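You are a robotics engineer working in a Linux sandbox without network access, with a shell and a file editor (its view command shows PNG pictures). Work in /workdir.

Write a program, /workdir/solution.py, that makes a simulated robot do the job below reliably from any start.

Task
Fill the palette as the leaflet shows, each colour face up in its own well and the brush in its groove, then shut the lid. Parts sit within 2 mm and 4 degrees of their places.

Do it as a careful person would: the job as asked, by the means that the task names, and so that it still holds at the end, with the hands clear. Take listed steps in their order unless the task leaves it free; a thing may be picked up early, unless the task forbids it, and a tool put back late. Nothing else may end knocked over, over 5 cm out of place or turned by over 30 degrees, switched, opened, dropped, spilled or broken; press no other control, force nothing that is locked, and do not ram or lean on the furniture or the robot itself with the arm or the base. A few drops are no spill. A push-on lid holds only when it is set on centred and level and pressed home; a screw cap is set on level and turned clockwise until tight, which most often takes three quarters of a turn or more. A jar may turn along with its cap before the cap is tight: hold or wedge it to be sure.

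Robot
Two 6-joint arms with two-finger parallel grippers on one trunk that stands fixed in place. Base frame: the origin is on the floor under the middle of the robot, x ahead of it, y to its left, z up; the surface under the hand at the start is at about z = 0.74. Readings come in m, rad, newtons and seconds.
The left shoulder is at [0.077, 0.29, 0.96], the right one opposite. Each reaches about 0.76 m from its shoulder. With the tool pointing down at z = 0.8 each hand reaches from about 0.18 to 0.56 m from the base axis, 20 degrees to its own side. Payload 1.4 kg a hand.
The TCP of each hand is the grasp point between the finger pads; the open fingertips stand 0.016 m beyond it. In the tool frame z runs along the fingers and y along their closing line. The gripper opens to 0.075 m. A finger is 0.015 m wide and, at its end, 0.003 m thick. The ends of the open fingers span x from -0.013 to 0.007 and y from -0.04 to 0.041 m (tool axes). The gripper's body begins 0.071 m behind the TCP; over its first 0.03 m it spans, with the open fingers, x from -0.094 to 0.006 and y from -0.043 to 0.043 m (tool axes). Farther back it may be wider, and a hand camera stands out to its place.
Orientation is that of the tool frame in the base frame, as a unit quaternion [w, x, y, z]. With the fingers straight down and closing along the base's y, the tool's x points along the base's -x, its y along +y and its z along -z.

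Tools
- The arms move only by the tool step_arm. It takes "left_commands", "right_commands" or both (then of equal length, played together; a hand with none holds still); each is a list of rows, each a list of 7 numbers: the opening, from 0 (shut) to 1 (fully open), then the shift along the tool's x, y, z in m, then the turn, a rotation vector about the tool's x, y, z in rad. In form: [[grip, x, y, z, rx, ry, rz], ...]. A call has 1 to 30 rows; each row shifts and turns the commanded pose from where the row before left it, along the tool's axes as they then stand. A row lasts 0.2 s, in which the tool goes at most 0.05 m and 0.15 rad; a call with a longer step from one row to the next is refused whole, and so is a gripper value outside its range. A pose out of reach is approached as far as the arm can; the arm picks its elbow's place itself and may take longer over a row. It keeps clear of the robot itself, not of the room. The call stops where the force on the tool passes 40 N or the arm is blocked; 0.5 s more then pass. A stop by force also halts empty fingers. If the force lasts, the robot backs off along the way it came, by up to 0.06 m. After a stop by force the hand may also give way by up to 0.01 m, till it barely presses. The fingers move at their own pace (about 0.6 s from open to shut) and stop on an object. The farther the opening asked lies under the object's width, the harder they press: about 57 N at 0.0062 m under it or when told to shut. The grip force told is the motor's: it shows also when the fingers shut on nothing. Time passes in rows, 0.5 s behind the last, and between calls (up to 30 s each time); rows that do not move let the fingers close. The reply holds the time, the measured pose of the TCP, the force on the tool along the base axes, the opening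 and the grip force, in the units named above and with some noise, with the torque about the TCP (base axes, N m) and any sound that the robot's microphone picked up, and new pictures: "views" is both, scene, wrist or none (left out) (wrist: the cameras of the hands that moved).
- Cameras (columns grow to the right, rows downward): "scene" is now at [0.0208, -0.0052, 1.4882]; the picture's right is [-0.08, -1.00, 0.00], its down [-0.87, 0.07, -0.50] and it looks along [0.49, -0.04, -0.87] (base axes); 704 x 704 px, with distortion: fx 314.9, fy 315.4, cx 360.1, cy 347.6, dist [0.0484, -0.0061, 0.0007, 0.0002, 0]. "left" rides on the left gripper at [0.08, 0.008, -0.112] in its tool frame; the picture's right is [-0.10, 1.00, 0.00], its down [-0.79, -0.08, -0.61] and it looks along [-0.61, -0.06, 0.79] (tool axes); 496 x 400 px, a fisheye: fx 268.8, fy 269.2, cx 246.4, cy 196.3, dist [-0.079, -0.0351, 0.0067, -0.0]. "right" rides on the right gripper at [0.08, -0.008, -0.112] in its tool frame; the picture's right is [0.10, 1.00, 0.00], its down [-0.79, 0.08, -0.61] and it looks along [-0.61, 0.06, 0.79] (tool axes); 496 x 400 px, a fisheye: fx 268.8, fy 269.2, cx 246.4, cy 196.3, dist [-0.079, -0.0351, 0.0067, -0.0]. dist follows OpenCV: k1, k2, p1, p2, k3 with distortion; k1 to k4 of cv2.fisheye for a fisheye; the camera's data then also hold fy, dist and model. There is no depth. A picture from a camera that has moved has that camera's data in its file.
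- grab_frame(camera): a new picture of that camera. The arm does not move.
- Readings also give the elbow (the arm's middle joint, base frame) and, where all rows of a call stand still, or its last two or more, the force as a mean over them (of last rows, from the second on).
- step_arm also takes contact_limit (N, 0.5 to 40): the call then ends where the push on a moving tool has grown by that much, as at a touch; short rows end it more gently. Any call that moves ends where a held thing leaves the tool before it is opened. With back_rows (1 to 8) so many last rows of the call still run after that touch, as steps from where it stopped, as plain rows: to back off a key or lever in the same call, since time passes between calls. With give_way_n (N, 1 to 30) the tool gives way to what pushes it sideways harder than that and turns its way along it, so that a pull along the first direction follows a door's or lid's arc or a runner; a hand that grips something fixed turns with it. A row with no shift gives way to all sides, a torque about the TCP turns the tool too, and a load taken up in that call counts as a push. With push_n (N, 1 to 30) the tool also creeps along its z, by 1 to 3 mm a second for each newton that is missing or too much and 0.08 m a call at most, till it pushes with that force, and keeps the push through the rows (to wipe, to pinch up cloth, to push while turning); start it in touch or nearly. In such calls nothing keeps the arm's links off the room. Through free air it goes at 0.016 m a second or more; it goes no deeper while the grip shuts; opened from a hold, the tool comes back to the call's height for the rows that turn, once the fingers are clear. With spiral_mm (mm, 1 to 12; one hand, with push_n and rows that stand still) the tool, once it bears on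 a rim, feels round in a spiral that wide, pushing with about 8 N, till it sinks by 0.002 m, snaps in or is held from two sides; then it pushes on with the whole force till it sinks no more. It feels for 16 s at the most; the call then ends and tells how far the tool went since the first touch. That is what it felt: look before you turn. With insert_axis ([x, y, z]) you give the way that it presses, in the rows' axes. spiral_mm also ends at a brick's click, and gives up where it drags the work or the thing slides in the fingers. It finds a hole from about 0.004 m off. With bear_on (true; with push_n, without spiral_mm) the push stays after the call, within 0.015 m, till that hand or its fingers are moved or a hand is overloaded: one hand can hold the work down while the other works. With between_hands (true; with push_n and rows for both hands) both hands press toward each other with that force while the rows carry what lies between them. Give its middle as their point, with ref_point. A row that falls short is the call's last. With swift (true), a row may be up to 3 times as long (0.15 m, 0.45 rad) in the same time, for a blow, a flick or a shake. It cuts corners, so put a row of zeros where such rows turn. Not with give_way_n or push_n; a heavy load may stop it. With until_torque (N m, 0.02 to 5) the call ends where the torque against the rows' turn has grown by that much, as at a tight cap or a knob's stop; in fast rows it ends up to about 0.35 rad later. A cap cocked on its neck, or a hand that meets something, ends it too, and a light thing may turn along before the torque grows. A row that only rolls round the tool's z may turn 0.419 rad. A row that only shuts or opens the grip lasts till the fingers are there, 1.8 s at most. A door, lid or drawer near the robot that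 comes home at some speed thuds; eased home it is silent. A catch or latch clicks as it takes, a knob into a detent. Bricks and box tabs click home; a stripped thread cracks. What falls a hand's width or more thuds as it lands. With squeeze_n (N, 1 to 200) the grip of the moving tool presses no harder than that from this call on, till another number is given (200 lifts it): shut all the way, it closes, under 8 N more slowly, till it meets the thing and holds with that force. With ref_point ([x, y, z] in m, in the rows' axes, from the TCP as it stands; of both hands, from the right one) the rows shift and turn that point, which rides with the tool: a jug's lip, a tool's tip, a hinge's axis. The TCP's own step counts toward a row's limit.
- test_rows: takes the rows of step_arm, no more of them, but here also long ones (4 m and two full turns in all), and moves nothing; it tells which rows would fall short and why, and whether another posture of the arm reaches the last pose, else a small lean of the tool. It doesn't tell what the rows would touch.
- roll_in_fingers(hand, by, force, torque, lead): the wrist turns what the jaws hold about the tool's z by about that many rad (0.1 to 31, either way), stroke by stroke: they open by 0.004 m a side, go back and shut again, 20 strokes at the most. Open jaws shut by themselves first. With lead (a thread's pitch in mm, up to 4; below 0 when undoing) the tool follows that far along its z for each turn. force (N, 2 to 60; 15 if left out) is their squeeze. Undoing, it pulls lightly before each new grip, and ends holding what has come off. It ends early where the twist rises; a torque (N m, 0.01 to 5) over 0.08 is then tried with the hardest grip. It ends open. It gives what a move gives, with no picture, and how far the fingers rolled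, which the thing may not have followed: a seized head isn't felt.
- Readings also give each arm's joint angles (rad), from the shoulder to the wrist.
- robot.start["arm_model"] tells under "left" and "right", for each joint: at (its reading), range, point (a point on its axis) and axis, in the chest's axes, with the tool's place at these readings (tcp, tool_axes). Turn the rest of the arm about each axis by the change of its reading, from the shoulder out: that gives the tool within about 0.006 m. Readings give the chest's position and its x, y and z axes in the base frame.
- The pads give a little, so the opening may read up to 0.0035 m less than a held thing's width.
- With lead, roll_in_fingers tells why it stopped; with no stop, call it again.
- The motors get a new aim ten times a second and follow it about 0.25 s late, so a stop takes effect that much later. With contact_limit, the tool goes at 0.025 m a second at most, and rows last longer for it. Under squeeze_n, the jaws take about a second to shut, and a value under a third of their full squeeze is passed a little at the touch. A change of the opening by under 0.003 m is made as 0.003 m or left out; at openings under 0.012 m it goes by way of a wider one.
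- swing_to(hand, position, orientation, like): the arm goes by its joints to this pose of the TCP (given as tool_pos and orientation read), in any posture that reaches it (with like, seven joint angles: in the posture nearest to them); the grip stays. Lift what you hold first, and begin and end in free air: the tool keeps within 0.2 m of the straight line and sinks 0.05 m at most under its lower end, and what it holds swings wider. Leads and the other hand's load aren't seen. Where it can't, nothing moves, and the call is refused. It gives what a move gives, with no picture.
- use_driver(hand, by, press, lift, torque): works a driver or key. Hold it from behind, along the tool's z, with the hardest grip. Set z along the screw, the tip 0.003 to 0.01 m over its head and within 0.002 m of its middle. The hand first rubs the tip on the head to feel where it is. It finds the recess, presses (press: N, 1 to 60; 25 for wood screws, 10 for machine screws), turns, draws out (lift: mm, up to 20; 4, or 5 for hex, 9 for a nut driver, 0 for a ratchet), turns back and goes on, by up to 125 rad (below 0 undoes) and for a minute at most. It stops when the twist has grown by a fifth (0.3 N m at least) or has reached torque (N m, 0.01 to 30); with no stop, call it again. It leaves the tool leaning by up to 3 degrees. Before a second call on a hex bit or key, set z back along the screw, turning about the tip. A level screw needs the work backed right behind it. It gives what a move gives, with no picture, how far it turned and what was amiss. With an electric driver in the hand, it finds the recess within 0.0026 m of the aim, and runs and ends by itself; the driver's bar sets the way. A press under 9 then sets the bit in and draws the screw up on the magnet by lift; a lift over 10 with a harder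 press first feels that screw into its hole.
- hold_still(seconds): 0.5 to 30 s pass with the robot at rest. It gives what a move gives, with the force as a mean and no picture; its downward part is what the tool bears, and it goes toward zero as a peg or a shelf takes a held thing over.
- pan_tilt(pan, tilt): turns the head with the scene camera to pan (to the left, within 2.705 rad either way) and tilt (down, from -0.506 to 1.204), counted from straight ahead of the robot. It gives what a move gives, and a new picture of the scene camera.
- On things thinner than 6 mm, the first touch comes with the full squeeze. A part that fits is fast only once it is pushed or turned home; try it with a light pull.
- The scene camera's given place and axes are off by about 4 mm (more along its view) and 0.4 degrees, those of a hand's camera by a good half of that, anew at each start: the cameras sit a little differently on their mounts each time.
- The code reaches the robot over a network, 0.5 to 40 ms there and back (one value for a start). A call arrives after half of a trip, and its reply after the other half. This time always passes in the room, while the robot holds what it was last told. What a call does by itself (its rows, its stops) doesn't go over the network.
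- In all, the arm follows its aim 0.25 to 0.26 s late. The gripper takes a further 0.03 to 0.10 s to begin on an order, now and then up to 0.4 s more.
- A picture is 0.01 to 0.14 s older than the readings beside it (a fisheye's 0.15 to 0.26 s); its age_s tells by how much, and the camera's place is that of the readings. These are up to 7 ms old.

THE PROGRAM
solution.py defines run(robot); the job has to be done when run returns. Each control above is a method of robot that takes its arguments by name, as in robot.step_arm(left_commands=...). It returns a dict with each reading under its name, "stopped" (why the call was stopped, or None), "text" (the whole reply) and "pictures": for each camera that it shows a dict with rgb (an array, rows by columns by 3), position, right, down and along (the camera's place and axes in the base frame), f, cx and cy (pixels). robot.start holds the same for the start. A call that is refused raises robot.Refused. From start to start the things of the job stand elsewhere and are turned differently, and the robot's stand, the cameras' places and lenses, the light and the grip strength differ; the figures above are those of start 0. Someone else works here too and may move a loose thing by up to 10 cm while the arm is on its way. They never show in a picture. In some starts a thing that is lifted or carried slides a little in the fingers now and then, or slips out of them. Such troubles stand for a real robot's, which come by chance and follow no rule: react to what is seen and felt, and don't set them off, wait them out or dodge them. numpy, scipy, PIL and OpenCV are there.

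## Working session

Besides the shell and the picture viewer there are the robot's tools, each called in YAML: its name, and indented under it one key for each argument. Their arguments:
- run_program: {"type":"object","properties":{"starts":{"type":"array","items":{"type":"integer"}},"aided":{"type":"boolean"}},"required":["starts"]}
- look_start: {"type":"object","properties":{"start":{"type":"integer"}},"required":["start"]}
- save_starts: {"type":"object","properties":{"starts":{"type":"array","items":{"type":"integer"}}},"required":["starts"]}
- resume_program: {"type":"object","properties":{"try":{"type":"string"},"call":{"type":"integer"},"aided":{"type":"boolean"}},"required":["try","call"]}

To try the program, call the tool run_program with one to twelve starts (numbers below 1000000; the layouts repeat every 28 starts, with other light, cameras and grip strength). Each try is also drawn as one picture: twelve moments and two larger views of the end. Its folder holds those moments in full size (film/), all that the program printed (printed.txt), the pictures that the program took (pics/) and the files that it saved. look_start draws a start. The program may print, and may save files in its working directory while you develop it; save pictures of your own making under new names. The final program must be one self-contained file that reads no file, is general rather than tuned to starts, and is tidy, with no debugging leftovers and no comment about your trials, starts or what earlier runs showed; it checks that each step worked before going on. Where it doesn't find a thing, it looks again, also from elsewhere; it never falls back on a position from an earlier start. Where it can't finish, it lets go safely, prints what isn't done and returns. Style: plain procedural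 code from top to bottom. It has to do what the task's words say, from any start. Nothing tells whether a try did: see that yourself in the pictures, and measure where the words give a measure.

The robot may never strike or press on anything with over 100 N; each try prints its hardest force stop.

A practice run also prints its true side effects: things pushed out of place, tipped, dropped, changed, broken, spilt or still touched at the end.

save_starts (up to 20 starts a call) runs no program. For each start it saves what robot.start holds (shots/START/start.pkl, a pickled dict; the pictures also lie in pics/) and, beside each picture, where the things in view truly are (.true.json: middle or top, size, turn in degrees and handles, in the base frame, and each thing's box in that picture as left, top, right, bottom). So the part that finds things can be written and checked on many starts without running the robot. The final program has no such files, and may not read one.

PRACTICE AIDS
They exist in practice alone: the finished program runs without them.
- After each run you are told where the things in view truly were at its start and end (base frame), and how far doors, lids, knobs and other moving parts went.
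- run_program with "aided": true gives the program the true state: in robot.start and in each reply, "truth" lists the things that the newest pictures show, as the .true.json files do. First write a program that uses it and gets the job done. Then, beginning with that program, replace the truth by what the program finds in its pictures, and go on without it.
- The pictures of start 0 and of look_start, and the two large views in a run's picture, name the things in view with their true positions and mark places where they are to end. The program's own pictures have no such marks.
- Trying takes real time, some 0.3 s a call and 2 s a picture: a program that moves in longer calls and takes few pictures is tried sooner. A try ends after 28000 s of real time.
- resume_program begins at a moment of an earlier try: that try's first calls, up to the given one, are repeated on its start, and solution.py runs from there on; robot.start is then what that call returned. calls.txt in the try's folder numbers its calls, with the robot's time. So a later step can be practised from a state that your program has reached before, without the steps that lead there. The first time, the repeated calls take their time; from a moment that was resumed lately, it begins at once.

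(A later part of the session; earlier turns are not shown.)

```bash
cd /workdir && cut -c1-520 runs/039_start13/dev.txt; cat runs/039_start13/printed.txt
```

```text
#0 left start mean [-0.3  0.4  0.7  1.6  0.7 -1. ] far [-0.7 -0.4  1.3  2.6  0.  -1.1]
#0 out of reach 2, -0.5, 0.3]|right_ft_torque: [-0.04, 0.02, 0.03]|right_opening: 0.075|right_gripper_force: 0.1|right_joint angles: [-0.635, 0.084, 0.0, 1.871, 1.189, 1.573, -0.14]|right_elbow: [0.0939, -0.3249, 1.223]|left joints allow a turn about the tool's z of: [2.094, -2.094]|chest position: [0.0, -0.0001, 0.96]|chest axes: [[1.0, 0.0, 0.0], [0.0, 1.0, 0.0], [0.0, 0.0, 1.0]]|head pan, tilt: [-0.208, 1.082]
#0 left after stop mean [-18.   -5.   15.9   6.8 -60.8 -22. ] far [-18.9  -3.9  14.2  18.8 -51.7 -46.4]
#0 0.8000000000000043 None [-0.002  0.     0.     0.066 -0.131 -0.022  0.   ] [0.08 0.50 -0.93 | -0.1 -0.1 -0.1] time_s: 35.2|left_tool_pos: [0.2541, 0.4528, 0.9471]|left_or ['stopped', 'text', 'time_s', 'left_tool_pos', 'left_orientation', 'left_ft_force', 'left_ft_torque', 'left_opening', 'left_gripper_force', 'left_joint angles', 'left_elbow', 'right_tool_pos', 'right_orientation', 'right_ft_force', 'right_ft_torque', 'right_opening', 'right_gripper_force', 'right_joint angles', 'right_elbow', 'chest position', 
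#0 left after sync mean [-1.3 -0.6  0.9  1.  -0.4  0.9] far [-1.6 -0.   2.6  0.1 -0.5  0.8]
#0 out of reach e: [0.4, -1.5, 0.6]|right_ft_torque: [0.0, 0.0, 0.05]|right_opening: 0.075|right_gripper_force: 0.0|right_joint angles: [-0.635, 0.082, 0.0, 1.873, 1.189, 1.573, -0.14]|right_elbow: [0.0939, -0.3249, 1.223]|left joints allow a turn about the tool's z of: [4.189, 0.0]|chest position: [0.0, -0.0001, 0.96]|chest axes: [[1.0, 0.0, 0.0], [0.0, 1.0, 0.0], [0.0, 0.0, 1.0]]|head pan, tilt: [-0.208, 1.082]
#0 left after stop mean [ 0.4 -0.4  1.2  2.8 -3.3 -1. ] far [-1.4 -0.6  1.8 -0.8 -3.5 -3.9]
#0 0.7000000000000028 None [-0.002 -0.007  0.     0.013 -0.003 -0.002  0.   ] [-0.08 -0.96 1.11 | 0.0 0.4 -0.2] time_s: 70.0|left_tool_pos: [0.2549, 0.4516, 0.9451]|left_or ['stopped', 'text', 'time_s', 'left_tool_pos', 'left_orientation', 'left_ft_force', 'left_ft_torque', 'left_opening', 'left_gripper_force', 'left_joint angles', 'left_elbow', 'right_tool_pos', 'right_orientation', 'right_ft_force', 'right_ft_torque', 'right_opening', 'right_gripper_force', 'right_joint angles', 'right_elbow', 'chest position', '
#0 left after sync mean [-0.6  0.3  0.6  0.5  2.4  1.2] far [-0.  -0.1  0.9 -0.   4.5 -0.9]
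#0 left spoilt mean [  9.2   5.3  -0.9 -11.7  -0.3  35.7] far [  8.7   6.5  -5.6 -17.5 -15.   36.4]
#0 0.7000000000000028 None [-0.019 -0.014  0.     0.034  0.006 -0.021 -0.017] [-1.07 0.10 1.06 | -0.2 0.2 0.0] time_s: 97.9|left_tool_pos: [0.2553, 0.453, 0.9451]|left_ori ['stopped', 'text', 'time_s', 'left_tool_pos', 'left_orientation', 'left_ft_force', 'left_ft_torque', 'left_opening', 'left_gripper_force', 'left_joint angles', 'left_elbow', 'right_tool_pos', 'right_orientation', 'right_ft_force', 'right_ft_torque', 'right_opening', 'right_gripper_force', 'right_joint angles', 'right_elbow', 'chest position', 'c
#0 left after sync mean [-0.2  0.5  0.6 -0.8  1.8  2.2] far [-0.3  1.   1.3  0.   2.7  0.4]
#0 right start mean [-0.4  0.7  1.   1.4  1.1  0.6] far [-1.   1.5  0.3  2.7  0.3  1.5]
#0 out of reach , 1.567, 0.009]|right_elbow: [0.2719, -0.3508, 1.1349]|right hand out of reach, approached as far as the arm can: row 9 (row 9: joint 4 at its end (1 is at the shoulder); short by 0.028 m and 0.035 rad)|right joints allow a turn about the tool's z of: [2.094, -2.094]|chest position: [0.0, -0.0001, 0.96]|chest axes: [[1.0, 0.0, 0.0], [0.0, 1.0, 0.0], [0.0, 0.0, 1.0]]|head pan, tilt: [-0.208, 1.082]
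#0 right after stop mean [ 0.8 -0.2 -0.9  0.9 -2.  -1.9] far [-0.7  0.4 -1.5  0.4 -4.2  0.8]
#0 0.799999999999983 None [-0.007 -0.003  0.     0.002  0.     0.    -0.004] [-1.18 0.33 0.97 | -0.1 0.0 0.2] time_s: 141.6|left_tool_pos: [0.2555, 0.4533, 0.9455]|left_o 
#0 right after sync mean [-0.4 -0.7  1.2 -1.2  1.6 -0.6] far [-0.7 -0.3  1.7 -1.1  4.   0.2]
#0 out of reach .37, 1.759, 2.047]|right_elbow: [0.124, -0.3108, 1.22]|right hand out of reach, approached as far as the arm can: row 19 (row 19: joint 6 at its end (1 is at the shoulder); short by 0.004 m and 0.035 rad)|right joints allow a turn about the tool's z of: [0.0, -4.189]|chest position: [0.0, -0.0001, 0.96]|chest axes: [[1.0, 0.0, 0.0], [0.0, 1.0, 0.0], [0.0, 0.0, 1.0]]|head pan, tilt: [-0.208, 1.082]
#0 right after stop mean [ 0.8  0.2  1.3 -4.2 -0.2 -1.9] far [ 1.3  1.3  1.  -2.8 -3.1  1.5]
#0 0.6999999999999886 None [ 0.     0.     0.     0.    -0.002  0.    -0.002] [-1.18 1.40 -1.52 | -0.1 -0.2 0.3] time_s: 176.6|left_tool_pos: [0.2551, 0.4534, 0.9454]|left_o 
#0 right after sync mean [-0.1 -0.1  0.8 -2.1  1.3 -2.7] far [-1.  -0.2  0.7  0.6 -1.5 -4.1]
#0 right spoilt mean [ 8.6 -5.  12.8 -1.  32.9 12.1] far [ 8.2 -4.3 18.1  4.4 38.7 -0.9]
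#0 0.700000000000017 None [ 0.015 -0.014  0.     0.052 -0.014  0.033  0.016] [-0.38 -0.47 0.70 | -0.4 0.1 0.1] time_s: 204.9|left_tool_pos: [0.2549, 0.4534, 0.9454]|left_o 
#0 right after sync mean [ 0.2  0.3  0.9 -1.3  2.   0.3] far [-0.   0.7  2.  -0.8  4.7 -1. ]
```

```bash
cd /workdir; ls; ls src dev old; wc -l src/*.py; cat build.py; cat dev/ed.py
```

```text
__pycache__
build.py
dev
old
pics
runs
shots
solution.py
src
start0
view
dev:
_p.py
a10.py
a2.py
a3.py
a4.py
a5.py
a6.py
a7.py
a8.py
a9.py
b1.py
base.py
brush.pkl
calls.py
cam.py
cream_head.pkl
cream_maps.pkl
cream_near.pkl
e1.py
e10.py
e11.py
e12.py
e13.py
e14.py
e15.py
e16.py
e17.py
e18.py
e19.py
e2.py
e3.py
e4.py
e5.py
e6.py
e7.py
e8.py
e9.py
ed.py
fake_move.py
fit0.py
g1.py
held.pkl
ins.py
kin.py
mk_brush.py
mk_held.py
mk_seat.py
mont.py
moved.py
pm.py
probe_head.py
probe_lid.py
probe_lid2.py
probe_sync.py
reach.py
replay.py
seat.pkl
show.py
sum.sh
t1.py
t10.py
t11.py
t12.py
t13.py
t14.py
t15.py
t16.py
t17.py
t18.py
t19.py
t2.py
t20.py
t21.py
t3.py
t4.py
t5.py
t6.py
t7.py
t8.py
t9.py
t_237.py
t_237b.py
t_243.py
t_brush.py
t_brush2.py
t_brush3.py
t_brush4.py
t_brush5.py
t_drift.py
t_lid.py
t_moved.py
t_watch.py
x1.py
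x2.py
x3.py
x4.py
x5.py
x6.py
x7.py
x_ins.py
xlib.py

old:
final_029.py
final_036.py
src_021
src_025
src_028
src_030
src_033
src_035
src_036

src:
a_head.py
b_see.py
c_plan.py
d_move.py
e_look.py
f_job.py
z_dev.py
  162 src/a_head.py
  425 src/b_see.py
  317 src/c_plan.py
  188 src/d_move.py
  321 src/e_look.py
  412 src/f_job.py
   37 src/z_dev.py
 1862 total
import glob,sys,re
extra=[a for a in sys.argv[1:] if a.endswith('.py')]
final='final' in sys.argv
s='\n\n'.join(open(f).read() for f in sorted(glob.glob('/workdir/src/*.py'))+extra)
if final:
    s='\n'.join(l for l in s.split('\n') if not l.rstrip().endswith('#DEV')).rstrip()+'\n'
    s=re.sub(r'\n{4,}','\n\n\n',s)
open('/workdir/solution.py','w').write(s); compile(s,'solution.py','exec'); print(len(s.split('\n')),'lines')
def sub(f,a,b,n=1):
    f='/workdir/'+f; s=open(f).read(); assert s.count(a)>=1,(f,a); assert n==0 or s.count(a)==1,('many',f,a); open(f,'w').write(s.replace(a,b))
def fn(f,name,new):
    """replace the top-level function name by new"""
    import re
    f='/workdir/'+f; s=open(f).read(); m=re.search(r'^def %s\(.*?(?=^\S|\Z)'%name,s,re.S|re.M) 
    m=re.search(r'^def %s\(.*?\n(?=\n\n\S|\Z)'%name,s,re.S|re.M); assert m,name
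    open(f,'w').write(s[:m.start()]+new.strip('\n')+'\n'+s[m.end():] if new.strip() else s[:m.start()]+s[m.end():].lstrip('\n'))
```

```bash
cd /workdir; cat src/a*.py src/b*.py
```

```text
"""Fill the make-up palette as its leaflet shows, then shut the lid.

The head camera finds the things roughly. Each grasp and each insertion is then
steered by the hand's own camera, by fitting the known outlines of the parts and
of the wells to its picture, because the arm's readings are too far off for it.
"""
from types import SimpleNamespace

import cv2
import numpy as np
from scipy.sparse.csgraph import dijkstra
from scipy.spatial.transform import Rotation

# ---------------------------------------------------------------- the things

TABLE_Z = 0.74
CASE_HALF = np.array([0.116, 0.060])
CASE_HEIGHT = 0.011
HINGE_Y = 0.063
LID_LENGTH = 0.126
LID_THICKNESS = 0.008
LID_OPEN = np.radians(108)

# Half lengths of a part, of its coloured face and of its well. A part's frame lies in
# the middle of its face, that of the brush on its axis, so high over its underside.
# It looks the same at all its turns, and can be taken across at all its grip_turns.
ROUND = SimpleNamespace(half=(0.016, 0.016), face=(0.0153, 0.0153), well=(0.0164, 0.0164),
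                        height=0.0075, seated=0.002, lying=0.0115, bite=0.004,
                        turns=np.radians(np.arange(0, 360, 10)), grip_turns=(0,))
OBLONG = SimpleNamespace(half=(0.024, 0.015), face=(0.0233, 0.0143), well=(0.0245, 0.0155),
                         height=0.0075, seated=0.002, lying=0.0115, bite=0.004,
                         turns=np.radians([0, 180]), grip_turns=(0, np.pi / 2))
BRUSH = SimpleNamespace(half=(0.070, 0.005), face=(0.045, 0.005), well=(0.0714, 0.006),
                        height=0.005, seated=0.0, lying=0.016, bite=0.003,
                        turns=np.radians([0, 180]), grip_turns=(0,))

# What the leaflet shows, in its order. Places are in the case's frame: on its top face,
# with x toward the oblong wells and y toward the hinge. Colours are relative to the table's.
LEAFLET = {
    "purple": (ROUND, (0.029, 0.036), (0.67, 0.38, 0.85)),
    "red": (ROUND, (-0.011, 0.036), (1.01, 0.26, 0.31)),
    "orange": (ROUND, (-0.051, 0.036), (1.18, 0.76, 0.55)),
    "pink": (ROUND, (-0.091, 0.036), (1.19, 0.77, 0.89)),
    "brown": (ROUND, (0.029, -0.004), (0.64, 0.40, 0.26)),
    "blue": (ROUND, (-0.011, -0.004), (0.32, 0.46, 0.94)),
    "teal": (ROUND, (-0.051, -0.004), (0.24, 0.78, 0.84)),
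    "green": (ROUND, (-0.091, -0.004), (0.68, 0.90, 0.53)),
    "yellow": (OBLONG, (0.083, -0.004), (1.25, 1.03, 0.53)),
    "cream": (OBLONG, (0.083, 0.036), (1.30, 1.22, 1.12)),
    "brush": (BRUSH, (0.0, -0.041), (1.19, 0.77, 0.89)),
}
CASE_COLOUR = (1.10, 1.02, 1.08)
WELL_COLOUR = (0.25, 0.24, 0.25)

# ---------------------------------------------------------------- the hand

FULL_OPENING = 0.075
TIP_FRONT, TIP_BACK, TIP_END = 0.007, -0.0036, 0.0142
TIP = np.array([0.005, 0.0, 0.0162])
WRIST = np.array([-0.0435, 0.0, -0.167])
SHOULDER_OFFSET, UPPER_ARM, FOREARM, WRIST_LINK = 0.02, 0.264, 0.2524, 0.0737
WRIST_BEND_LIMIT, WRIST_TURN_LIMIT = 1.775, 2.059
TRUNK_FRONT, TRUNK_TOP = 0.166, 1.0
POINTING_DOWN = np.diag([-1.0, 1.0, -1.0])
UP = np.array([0.0, 0.0, 1.0])
MOST_LEAN = np.radians(47)
STOP_OVER_COST = 2.0
HARD_COST, HOPELESS_COST = 11.0, 40.0
CASE_PULL = np.array([-0.04, 0.0, 0.0])
WALL_OPENING = 0.022
CARRY_HEIGHT = 0.036
ASIDE = 0.004
PUSH_HEIGHT = 0.0035
LEVEL, CENTRED = 0.09, 0.0022
OVER_THE_LID = 0.915
SQUEEZE = 40
MOST_TRIES = 20
AIM_SCALE = np.array([1, 1, 1, 0.12, 0.15, 0.15])
ALL_YAWS = np.radians(np.arange(0, 180, 7.5))

# How far, in pixels, the rounds of a fit look for edges.
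NARROW = (5, 3, 1.5, 1.5)
WIDE = (12, 8, 5, 3, 1.5, 1.5)


# ---------------------------------------------------------------- geometry

def turn(vector):
    return cv2.Rodrigues(np.asarray(vector, float))[0]


def frame(position=(0, 0, 0), axes=None):
    pose = np.eye(4)
    pose[:3, 3] = position
    if axes is not None:
        pose[:3, :3] = axes
    return pose


def flat_frame(x, y, z, yaw=0.0):
    return frame((x, y, z), turn(UP * yaw))


def inverse(pose):
    return frame(-pose[:3, :3].T @ pose[:3, 3], pose[:3, :3].T)


def carry(pose, points):
    return np.asarray(points) @ pose[:3, :3].T + pose[:3, 3]


def shifted(pose, shift):
    return frame(shift) @ pose


def yaw_of(pose):
    return np.arctan2(pose[1, 0], pose[0, 0])


def tilt_of(pose):
    return np.arccos(np.clip(pose[2, 2], -1, 1))


def wrap(angle, period=2 * np.pi):
    return (angle + period / 2) % period - period / 2


def unit(vectors):
    return vectors / (np.linalg.norm(vectors, axis=-1, keepdims=True) + 1e-12)


def box_points(xs, ys, zs):
    return np.array(np.meshgrid(xs, ys, zs), float).reshape(3, -1).T


def outline(shape, half, spacing=0.003):
    """Points on a circle or rectangle round the origin, and their outward normals."""
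    if shape is ROUND:
        angles = np.linspace(0, 2 * np.pi, int(2 * np.pi * half[0] / spacing), endpoint=False)
        normals = np.c_[np.cos(angles), np.sin(angles), 0 * angles]
        return normals * half[0], normals
    points, normals = [], []
    for axis in (0, 1):
        reach = half[1 - axis] - 0.002
        for sign in (-1, 1):
            for along in np.linspace(-reach, reach, int(2 * reach / spacing) + 2):
                points.append(np.eye(3)[axis] * sign * half[axis] + np.eye(3)[1 - axis] * along)
                normals.append(np.eye(3)[axis] * sign)
    return np.array(points), np.array(normals)


def covers(shape, half, x, y):
    if shape is ROUND:
        return np.hypot(x, y) <= half[0]
    return (abs(x) <= half[0]) & (abs(y) <= half[1])


def seat_of(part):
    """Where the part belongs, in the case's frame."""
    return flat_frame(*part.well, part.shape.seated)


# ---------------------------------------------------------------- cameras

def given_camera(picture):
    axes = np.array([picture["right"], picture["down"], picture["along"]], float).T
    u, _, v = np.linalg.svd(axes)
    return frame(picture["position"], u @ v)


def project(view, points):
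    """The pixels at which the view shows these points of the base frame."""
    lens = view.picture
    k = lens["dist"]
    x, y, z = carry(inverse(view.camera), points).T
    if lens.get("model") == "fisheye":
        radius = np.hypot(x, y) + 1e-12
        angle = np.minimum(np.arctan2(radius, z), 1.3)
        scale = angle * np.polyval([k[3], k[2], k[1], k[0], 1], angle ** 2) / radius
        u, v = x * scale, y * scale
    else:
        x, y = x / np.maximum(z, 0.05), y / np.maximum(z, 0.05)
        r2 = np.minimum(x * x + y * y, 4.0)
        scale = np.polyval([k[4], k[1], k[0], 1], r2)
        u = x * scale + 2 * k[2] * x * y + k[3] * (r2 + 2 * x * x)
        v = y * scale + 2 * k[3] * x * y + k[2] * (r2 + 2 * y * y)
    return np.c_[lens["f"] * u + lens["cx"], lens.get("fy", lens["f"]) * v + lens["cy"]]


def sample(image, pixels):
    pixels = pixels.astype(np.float32)
    return cv2.remap(image, pixels[..., 0], pixels[..., 1], cv2.INTER_LINEAR)


def top_view(view, middle, half, pitch):
    """The picture laid onto the level plane through middle: columns along x, rows along y."""
    xs = middle[0] + np.arange(-half[0], half[0], pitch)
    ys = middle[1] + np.arange(-half[1], half[1], pitch)
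    pixels = project(view, box_points(xs, ys, [middle[2]])).reshape(len(ys), len(xs), 2)
    return sample(view.rgb, pixels), (sample(view.free, pixels) > 0.99).astype(np.float32), xs, ys


def table_white(view):
    """The table's colour in this view, taken as the middling hue of its bright part."""
    top, seen, _, _ = top_view(view, (0.42, 0.0, TABLE_Z), (0.24, 0.5), 0.005)
    colours = top[seen > 0]
    level = colours.mean(1)
    plain = np.ptp(colours, axis=1) < 0.35 * level
    bright = plain & (level >= np.percentile(level[plain], 45))
    unclipped = bright & (colours.max(1) < 250)
    use = unclipped if unclipped.sum() > 0.1 * bright.sum() else bright
    return np.median(colours[use] / level[use, None], 0) * np.median(level[bright])


def head_view(picture):
    rgb = picture["rgb"].astype(np.float32)
    view = SimpleNamespace(picture=picture, camera=given_camera(picture), rgb=rgb,
                           free=np.ones(rgb.shape[:2], np.float32), near=False)
    view.rgb = rgb / table_white(view).astype(np.float32)
    return view


def blank_out(free, view, points, margin):
    """Mark what a convex body with these corners hides."""
    hull = cv2.convexHull(np.round(project(view, points) * 8).astype(np.int32))
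    cv2.fillConvexPoly(free, hull, 0, shift=3)
    cv2.polylines(free, [hull], True, 0, 2 * margin, shift=3)


def finger_thickness(back):
    return np.interp(back, [0, 0.02, 0.034, 0.08], [0.0022, 0.006, 0.0105, 0.028])


def finger_rear(back):
    return np.interp(back, [0, 0.02, 0.07, 0.08], [TIP_BACK, -0.0205, -0.075, -0.075])


def finger_points(opening, side, backs):
    """Corners of a finger's sections, so far back from its end, in the tool frame."""
    return np.vstack([box_points([TIP_FRONT, finger_rear(back)],
                                 side * (opening / 2 + np.array([0, finger_thickness(back)])),
                                 [TIP_END - back]) for back in backs])


def hand_view(hand, picture):
    """A hand camera's picture, placed by its calibrated mount, with the gripper masked."""
    tool, opening = hand.reading, hand.opening
    rgb = picture["rgb"].astype(np.float32) / hand.white
    view = SimpleNamespace(picture=picture, camera=tool @ hand.mount, tool=tool, rgb=rgb,
                           opening=opening, near=True)
    rows, columns = np.indices(rgb.shape[:2])
    in_lens = np.hypot(columns - picture["cx"], rows - picture["cy"]) < 0.86 * picture["f"]
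    view.free = in_lens.astype(np.float32)
    for side in (-1, 1):
        for backs in ((0, 0.02), (0.02, 0.034), (0.034, 0.055, 0.08)):
            blank_out(view.free, view, carry(tool, finger_points(opening, side, backs)), 1)
    body = box_points([-0.094, 0.008], np.linspace(-0.07, 0.07, 5), [-0.064, -0.13])
    blank_out(view.free, view, carry(tool, body), 2)
    return view


def body_points(shape):
    rim = outline(shape, shape.half)[0] if shape is ROUND else box_points(
        [-shape.half[0], shape.half[0]], [-shape.half[1], shape.half[1]], [0])
    top = shape.height if shape is BRUSH else 0.0
    return np.vstack([rim + UP * top, rim - UP * shape.height])


# ---------------------------------------------------------------- finding things roughly

def hue_and_saturation(rgb):
    rgb = np.asarray(rgb, np.float32)
    a = rgb[..., 0] - (rgb[..., 1] + rgb[..., 2]) / 2
    b = 0.866 * (rgb[..., 1] - rgb[..., 2])
    return np.degrees(np.arctan2(b, a)), np.hypot(a, b) / (rgb.mean(-1) + 0.02)


def likeness(view, rgb, part):
    """From 0 to 1, how much each pixel looks like the part's colour."""
    hue, saturation = hue_and_saturation(rgb)
    own_hue, own_saturation = hue_and_saturation(part.colour)
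    level = rgb.mean(-1) / np.mean(part.colour)
    if part.name == "cream":
        warm = (rgb[..., 0] - rgb[..., 2]) / (rgb.mean(-1) + 0.02)
        fits = np.interp(level, [0.55, 0.9], [0, 1]) * np.interp(warm, [-0.03, 0.08], [0.6, 1])
        if view.near:
            fits = np.maximum(0.7 * fits, np.interp(level, [0.25, 0.45], [0, 1]) * np.interp(warm, [0.04, 0.1], [0, 1]))
        return fits * np.interp(saturation, [0.3, 0.4], [1, 0])
    fits = np.interp(abs(wrap(hue - own_hue, 360)), [10, 19], [1, 0])
    fits *= np.interp(saturation / own_saturation, [0.35, 0.6, 1.9, 2.5], [0, 1, 1, 0])
    if view.near:
        return fits * np.interp(level * saturation / own_saturation, [0.15, 0.55], [0, 1])
    return fits * np.interp(level, [0.5, 0.7, 1.35, 1.7], [0.15, 1, 1, 0])


def stencil_grid(radius, pitch, yaw):
    steps = np.arange(-int(radius / pitch) - 1, int(radius / pitch) + 2) * pitch
    x, y = np.meshgrid(steps, steps)
    return x * np.cos(yaw) + y * np.sin(yaw), y * np.cos(yaw) - x * np.sin(yaw)


def slide(image, stencil):
    return cv2.filter2D(image.astype(np.float32), -1, stencil.astype(np.float32),
                        borderType=cv2.BORDER_CONSTANT)


def seen_mean(image, seen, area, least):
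    """The image's mean over what is seen of the sliding area; it fades where less than the share least is."""
    return slide(image, area) / np.maximum(slide(seen, area), least * area.sum())


def framed(top, seen, face, x, y):
    """From 0 to 1, how clearly an even oblong is brighter than its rim on all four sides."""
    level = np.log(top.mean(-1) + 0.05) * seen
    core = covers(OBLONG, np.subtract(face, 0.003), x, y)
    inside = seen_mean(level, seen, core, 0.01)
    spread = np.sqrt(np.maximum(seen_mean(level ** 2, seen, core, 0.01) - inside ** 2, 0))
    sides = [(sign * across > face[axis]) & (sign * across < face[axis] + 0.005) & (abs(along) < face[1 - axis])
             for axis, (across, along) in enumerate(((x, y), (y, x))) for sign in (-1, 1)]
    steps = np.maximum([inside * seen_mean(seen, seen, side, 0.3) - seen_mean(level, seen, side, 0.3)
                        for side in sides], 0)
    step = np.sqrt(steps.min(0) * steps.mean(0))
    return step / (step + 0.01 + 10 * spread)


def spot_part(view, part, middle, half, yaws, doubt):
    """Best match of the part's shape and colour near middle, less doubt(x, y), as (score, pose)."""
    shape = part.shape
    pitch = 0.0015 if view.near else 0.002
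    border = shape.half[0] + 0.01
    top, seen, xs, ys = top_view(view, middle, np.add(half, border), pitch)
    like = likeness(view, top, part) * seen
    outside = (abs(xs - middle[0]) > half[0]) | (abs(ys - middle[1]) > half[1])[:, None]
    handicap = outside + doubt(*np.meshgrid(xs, ys))
    best = (0.0, None)
    for yaw in ([0.0] if shape is ROUND else yaws):
        x, y = stencil_grid(np.hypot(*shape.face) + 0.012, pitch, yaw)
        around = covers(shape, np.add(shape.face, 0.008), x, y)
        around &= ~covers(shape, np.add(shape.face, 0.002), x, y)
        inside = seen_mean(like, seen, covers(shape, np.subtract(shape.face, 0.001), x, y), 0.6)
        score = inside - seen_mean(like, seen, around, 0.3)
        if part.name == "cream":  # On a white ground only its outline may show.
            score = np.maximum(score, np.minimum(2 * inside, 1) * framed(top, seen, shape.face, x, y))
        score = cv2.GaussianBlur(score, (0, 0), 0.7) - handicap
        row, column = np.unravel_index(score.argmax(), score.shape)
        if score[row, column] > best[0]:
            best = (score[row, column], flat_frame(xs[column], ys[row], middle[2], yaw))
    return best


def spot_case(view, parts, middle, half, yaws, free=None):
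    """Best correlation with a drawing of the case as it should be now, as (score, pose)."""
    pitch = 0.003
    masked = SimpleNamespace(**{**vars(view), "free": view.free if free is None else free})
    top, seen, xs, ys = top_view(masked, middle, np.add(half, 0.13), pitch)
    top = cv2.split(top * seen[..., None])
    squares = sum(channel ** 2 for channel in top)
    allowed = (abs(xs - middle[0]) <= half[0]) & (abs(ys - middle[1]) <= half[1])[:, None]
    best = (0.0, None)
    for yaw in yaws:
        x, y = stencil_grid(np.hypot(*CASE_HALF), pitch, yaw)
        area = covers(OBLONG, CASE_HALF, x, y)
        drawing = np.ones(x.shape + (3,)) * CASE_COLOUR
        for part in parts:
            dx, dy = x - part.well[0], y - part.well[1]
            drawing[covers(part.shape, part.shape.well, dx, dy)] = WELL_COLOUR
            if part.placed:
                drawing[covers(part.shape, part.shape.face, dx, dy)] = part.colour
            if part.loose:
                area &= ~covers(part.shape, np.add(part.shape.well, 0.004), dx, dy)
        drawing = cv2.split(cv2.GaussianBlur(drawing, (0, 0), 0.7) * area[..., None])
        count = np.maximum(slide(seen, area), 1)
        shared = 0
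        spread_top = slide(squares, area)
        spread_drawing = slide(seen, sum(channel ** 2 for channel in drawing))
        for real, drawn in zip(top, drawing):
            sum_real, sum_drawn = slide(real, area), slide(seen, drawn)
            shared = shared + slide(real, drawn) - sum_real * sum_drawn / count
            spread_top -= sum_real ** 2 / count
            spread_drawing -= sum_drawn ** 2 / count
        score = shared / np.sqrt(np.maximum(spread_top, 1) * np.maximum(spread_drawing, 1))
        score *= allowed * np.minimum(count / (0.45 * area.sum()), 1)
        row, column = np.unravel_index(score.argmax(), score.shape)
        if score[row, column] > best[0]:
            best = (score[row, column], flat_frame(xs[column], ys[row], middle[2], yaw))
    return best


def free_spots(view, case, part):
    """Bare places on the table on which the part stands out, the best first, and their costs."""
    top, _, xs, ys = top_view(view, (0.38, 0, TABLE_Z), (0.19, 0.38), 0.004)
    top = cv2.medianBlur(top, 5)
    size = int(2 * (part.shape.half[0] + 0.025) / 0.004)
    window = cv2.getStructuringElement(cv2.MORPH_ELLIPSE, (size, size))
    busy = (cv2.dilate(top, window) - cv2.erode(top, window)).max(-1)
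    x, y = np.meshgrid(xs, ys)
    from_case = abs(carry(inverse(case.pose), np.stack([x, y, 0 * x], -1))[..., :2]) - CASE_HALF
    costs = 12 * busy + 3 * likeness(SimpleNamespace(near=True), top, part) + 0.3 * hue_and_saturation(top)[1]
    costs += 100 * np.maximum(0.06 + part.shape.half[0] - from_case.max(-1), 0)
    costs += 100 * np.maximum(abs(x - 0.34) - 0.055, 0) + (y / 0.2) ** 2
    spots, costs = np.c_[x[::4, ::4].ravel(), y[::4, ::4].ravel()], costs[::4, ::4].ravel()
    best = np.argsort(costs)[:70]
    return spots[best], costs[best]


def clutter(view, part, tools, width):
    """For each pose of the tool, how much the ground under its open fingers differs from the rest."""
    def colours(points):
        return sample(view.rgb, project(view, points)[None])[0]

    ring = outline(part.shape, np.add(part.shape.half, 0.01))[0]
    ground = np.median(colours(carry(part.pose, ring)), 0)
    outward = width / 2 + np.array([0.006, 0.008, 0.010, 0.012])
    feet = box_points([-0.005, 0.002, 0.009], np.r_[-outward, outward], [TIP[2]])
    under = colours(np.vstack([carry(tool, feet) for tool in tools])).reshape(len(tools), -1, 3)
    return np.clip(abs(under - ground).max(-1) / ground.mean() - 0.08, 0, 0.25).mean(1)


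# ---------------------------------------------------------------- fitting outlines

def edge_set(points, normals, signal, free, weight=1.0, vote=1.0):
    """Outline points at which the colour, weighed by signal, falls along the normals.

    Without a signal, any change of colour counts. The points pull at a fit with their
    weight, and count with their vote when it is judged.
    """
    return SimpleNamespace(points=points, normals=normals, signal=signal, free=free, weight=weight, vote=vote)


def find_edges(view, pose, edges, reach):
    """Look across each outline point for the steepest step.

    Gives the points that the view shows, with the step's pixel, direction and weight.
    """
    points = carry(pose, edges.points)
    normals = edges.normals @ pose[:3, :3].T
    at = project(view, points)
    facing = np.where(abs(edges.normals[:, 2:]) < 1e-6, pose[:3, 2], points - view.camera[:3, 3])
    tangent = unit(project(view, points + 1e-4 * unit(np.cross(facing, normals))) - at)
    across = np.c_[tangent[:, 1], -tangent[:, 0]]
    across *= np.sign(((project(view, points + 1e-4 * normals) - at) * across).sum(1))[:, None]
    steps = np.arange(-reach - 1, reach + 1.01, 0.25)
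    line = at[:, None] + steps[:, None] * across[:, None]
    profile = sum(sample(view.rgb, line + side * tangent[:, None]) for side in (-0.7, 0, 0.7)) / 3
    if edges.signal is None:
        fall = np.linalg.norm(np.sqrt(profile[:, :-6]) - np.sqrt(profile[:, 6:]), axis=2)
    else:
        fall = (profile[:, :-6] - profile[:, 6:]) @ edges.signal
    open_line = sample(edges.free, line)[:, 3:-3] > 0.5
    fall = fall * open_line
    steps = steps[3:-3]
    index = np.arange(len(at))
    peak = np.clip(fall.argmax(1), 1, len(steps) - 2)
    before, top, after = (fall[index, peak + shift] for shift in (-1, 0, 1))
    fine = np.clip(0.5 * (before - after) / np.minimum(before - 2 * top + after, -1e-9), -1, 1)
    found = at + (steps[peak] + 0.25 * fine)[:, None] * across
    shown = open_line[:, abs(steps) <= 1].all(1)
    if not shown.any():
        return edges.points[shown], found[shown], across[shown], top[shown]
    strong = np.clip(top / max(np.percentile(top[shown], 75), 0.03) * 2 - 0.4, 0, 1)
    strong *= (top >= before) & (top >= after)
    return edges.points[shown], found[shown], across[shown], (strong * edges.weight)[shown]


def fit_pose(view, pose, edge_sets, reaches, slack, near=0.8):
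    """Move pose until its outlines lie on the picture's edges, as (pose, share that are near).

    edge_sets(pose) lists the outlines. slack is the doubt of the first pose: shifts
    along and turns about its own axes.
    """
    first, stiffness, share = pose, 1 / np.square(slack), 0.0
    for reach in reaches:
        sets = edge_sets(pose)
        found = [find_edges(view, pose, edges, reach) for edges in sets]
        votes = np.repeat([edges.vote for edges in sets], [len(shown) for shown, *_ in found])
        points, pixels, across, strength = (np.concatenate(column) for column in zip(*found))
        if np.count_nonzero(strength) < 8:
            return pose, 0.0
        for scale in np.array([0.5, 0.3, 0.2, 0.2]) * reach:
            at = project(view, carry(pose, points))
            miss = ((pixels - at) * across).sum(1)
            slope = np.array([((project(view, carry(pose, points + 1e-5 * axis)) - at) * across).sum(1)
                              for axis in np.eye(3)]).T / 1e-5
            slope = np.c_[slope, np.cross(points, slope)]
            weight = strength / (1 + (miss / scale) ** 2) ** 2 / (0.5 * reach) ** 2 / 0.3
            moved = inverse(first) @ pose
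            moved = np.r_[moved[:3, 3], Rotation.from_matrix(moved[:3, :3]).as_rotvec()]
            step = np.linalg.solve(slope.T @ (slope * weight[:, None]) + np.diag(stiffness),
                                   slope.T @ (miss * weight) - stiffness * moved)
            pose = pose @ frame(step[:3], turn(step[3:]))
        share = np.average((abs(miss) < near) & (strength > 0), weights=votes)
    return pose, share


def colour_signal(part):
    """Weights of red, green and blue that tell the part's face from all greys."""
    if part.name == "cream":
        return np.array([0.8, 0.3, -1.0])
    return unit(np.array(part.colour) - np.mean(part.colour))


def part_edges(view, part, pose, free, weight=1.0, by_colour=True):
    """The part's outlines in its own frame."""
    shape = part.shape
    if shape is not BRUSH:
        signal = colour_signal(part) if by_colour else None
        return [edge_set(*outline(shape, shape.face, 0.0015), signal, free, weight)]
    eye = carry(inverse(pose), view.camera[:3, 3])
    toward = unit(eye * [0, 1, 1])
    beside = np.cross([1, 0, 0], toward)
    radius, reach = shape.face[1], shape.face[0]
    along = np.outer(np.arange(-reach + 0.004, reach - 0.003, 0.002), [1, 0, 0])
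    sets = [edge_set(along + side * radius * beside, np.tile(side * beside, (len(along), 1)),
                     colour_signal(part), free, weight) for side in (-1, 1)]
    arc = radius * np.array([np.cos(a) * toward + np.sin(a) * beside for a in np.linspace(-0.5, 0.5, 5)])
    for end in (-1, 1):
        sets.append(edge_set(arc + [end * reach, 0, 0], np.tile([end, 0.0, 0.0], (len(arc), 1)),
                             (0.1, -0.7, 0.9), free, 4 * weight))
    return sets


def loose_slack(shape, sway=0.05):
    """The doubt of a lying part's pose, whose tilt is good within sway."""
    return np.array([0.02, 0.02, 0.02, 1e-4 if shape is BRUSH else sway, sway, 1e-4 if shape is ROUND else 0.3])


def held_slack(part, grasp):
    """The doubt of a held part's pose: it can only slide along the flat jaws and swing between them."""
    swing = 0.006 if part.name == "cream" else 0.05  # Its outline is too faint to tell its tilt.
    across = bool(grasp.turn)
    return np.r_[np.roll([0.005, 0.0005], across), 0.005, np.roll([0.005, swing], across), 0.005]


def fit_part(view, part, pose, reaches, slack, by_colour=True):
    return fit_pose(view, pose, lambda now: part_edges(view, part, now, view.free, 1.0, by_colour), reaches, slack)


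def fit_case(view, parts, pose, reaches, free=None):
    """Fit the empty wells, the case's rim and, less trusted, the pans that are in."""
    free = view.free if free is None else free

    def edge_sets(now):
        beside_parts, sets = free.copy(), []
        for part in parts:
            if part.placed or part.loose:
                seat = seat_of(part)
                blank_out(beside_parts, view, carry(now @ seat, body_points(part.shape)), 1 + 3 * part.loose)
            if part.placed and part.shape is not BRUSH:
                for edges in part_edges(view, part, now @ seat, free, 0.1):
                    edges.points = carry(seat, edges.points)
                    sets.append(edges)
        for part in parts:
            if not (part.placed or part.loose):
                points, normals = outline(part.shape, part.shape.well)
                sets.append(edge_set(points + [*part.well, 0], normals, (-0.4, -0.3, -0.3), beside_parts))
        rim = outline(OBLONG, CASE_HALF, 0.005)
        return sets + [edge_set(*rim, (0.7, -0.1, 0.2), beside_parts, 0.4, 0.3)]

    return fit_pose(view, pose, edge_sets, reaches, (0.02, 0.02, 0.02, 0.1, 0.1, 0.3), near=1.5)


def finger_edges(opening, free):
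    """The outlines of the fingers' ends as their camera sees them, in the tool frame."""
    points, normals = [], []
    for side in (-1, 1):
        for back in np.arange(0.002, 0.034, 0.001):
            outer = np.polyval([253.6, -10.04, 0.288, 0.0022], back)
            points.append([TIP_FRONT, side * (opening / 2 + outer), TIP_END - back])
            normals.append([0, side, 0.2])
            if back < 0.02:
                points.append([np.polyval([8.9, -1, TIP_BACK], back), side * opening / 2, TIP_END - back])
                normals.append([0, -side, 0.01])
        for outer in (0.0008, 0.0011, 0.0014):
            points.append([TIP_FRONT, side * (opening / 2 + outer), TIP_END])
            normals.append([0, 0, 1])
    return [edge_set(np.array(points), np.array(normals), (-0.4, -0.3, -0.3), free)]


def fit_mount(view):
    """Where the camera truly sits on the gripper, as (mount, share of the outline that fits)."""
    dark = SimpleNamespace(**{**vars(view), "rgb": np.log(view.rgb + 0.25)})
    edges = finger_edges(view.opening, np.ones_like(view.free))
    tool, share = fit_pose(dark, view.tool, lambda _: edges, (9, 7, 5, 3, 2, 1.5, 1.5),
                           (0.01, 0.01, 0.01, 0.001, 0.001, 0.001))
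    return inverse(tool) @ view.camera, share
```

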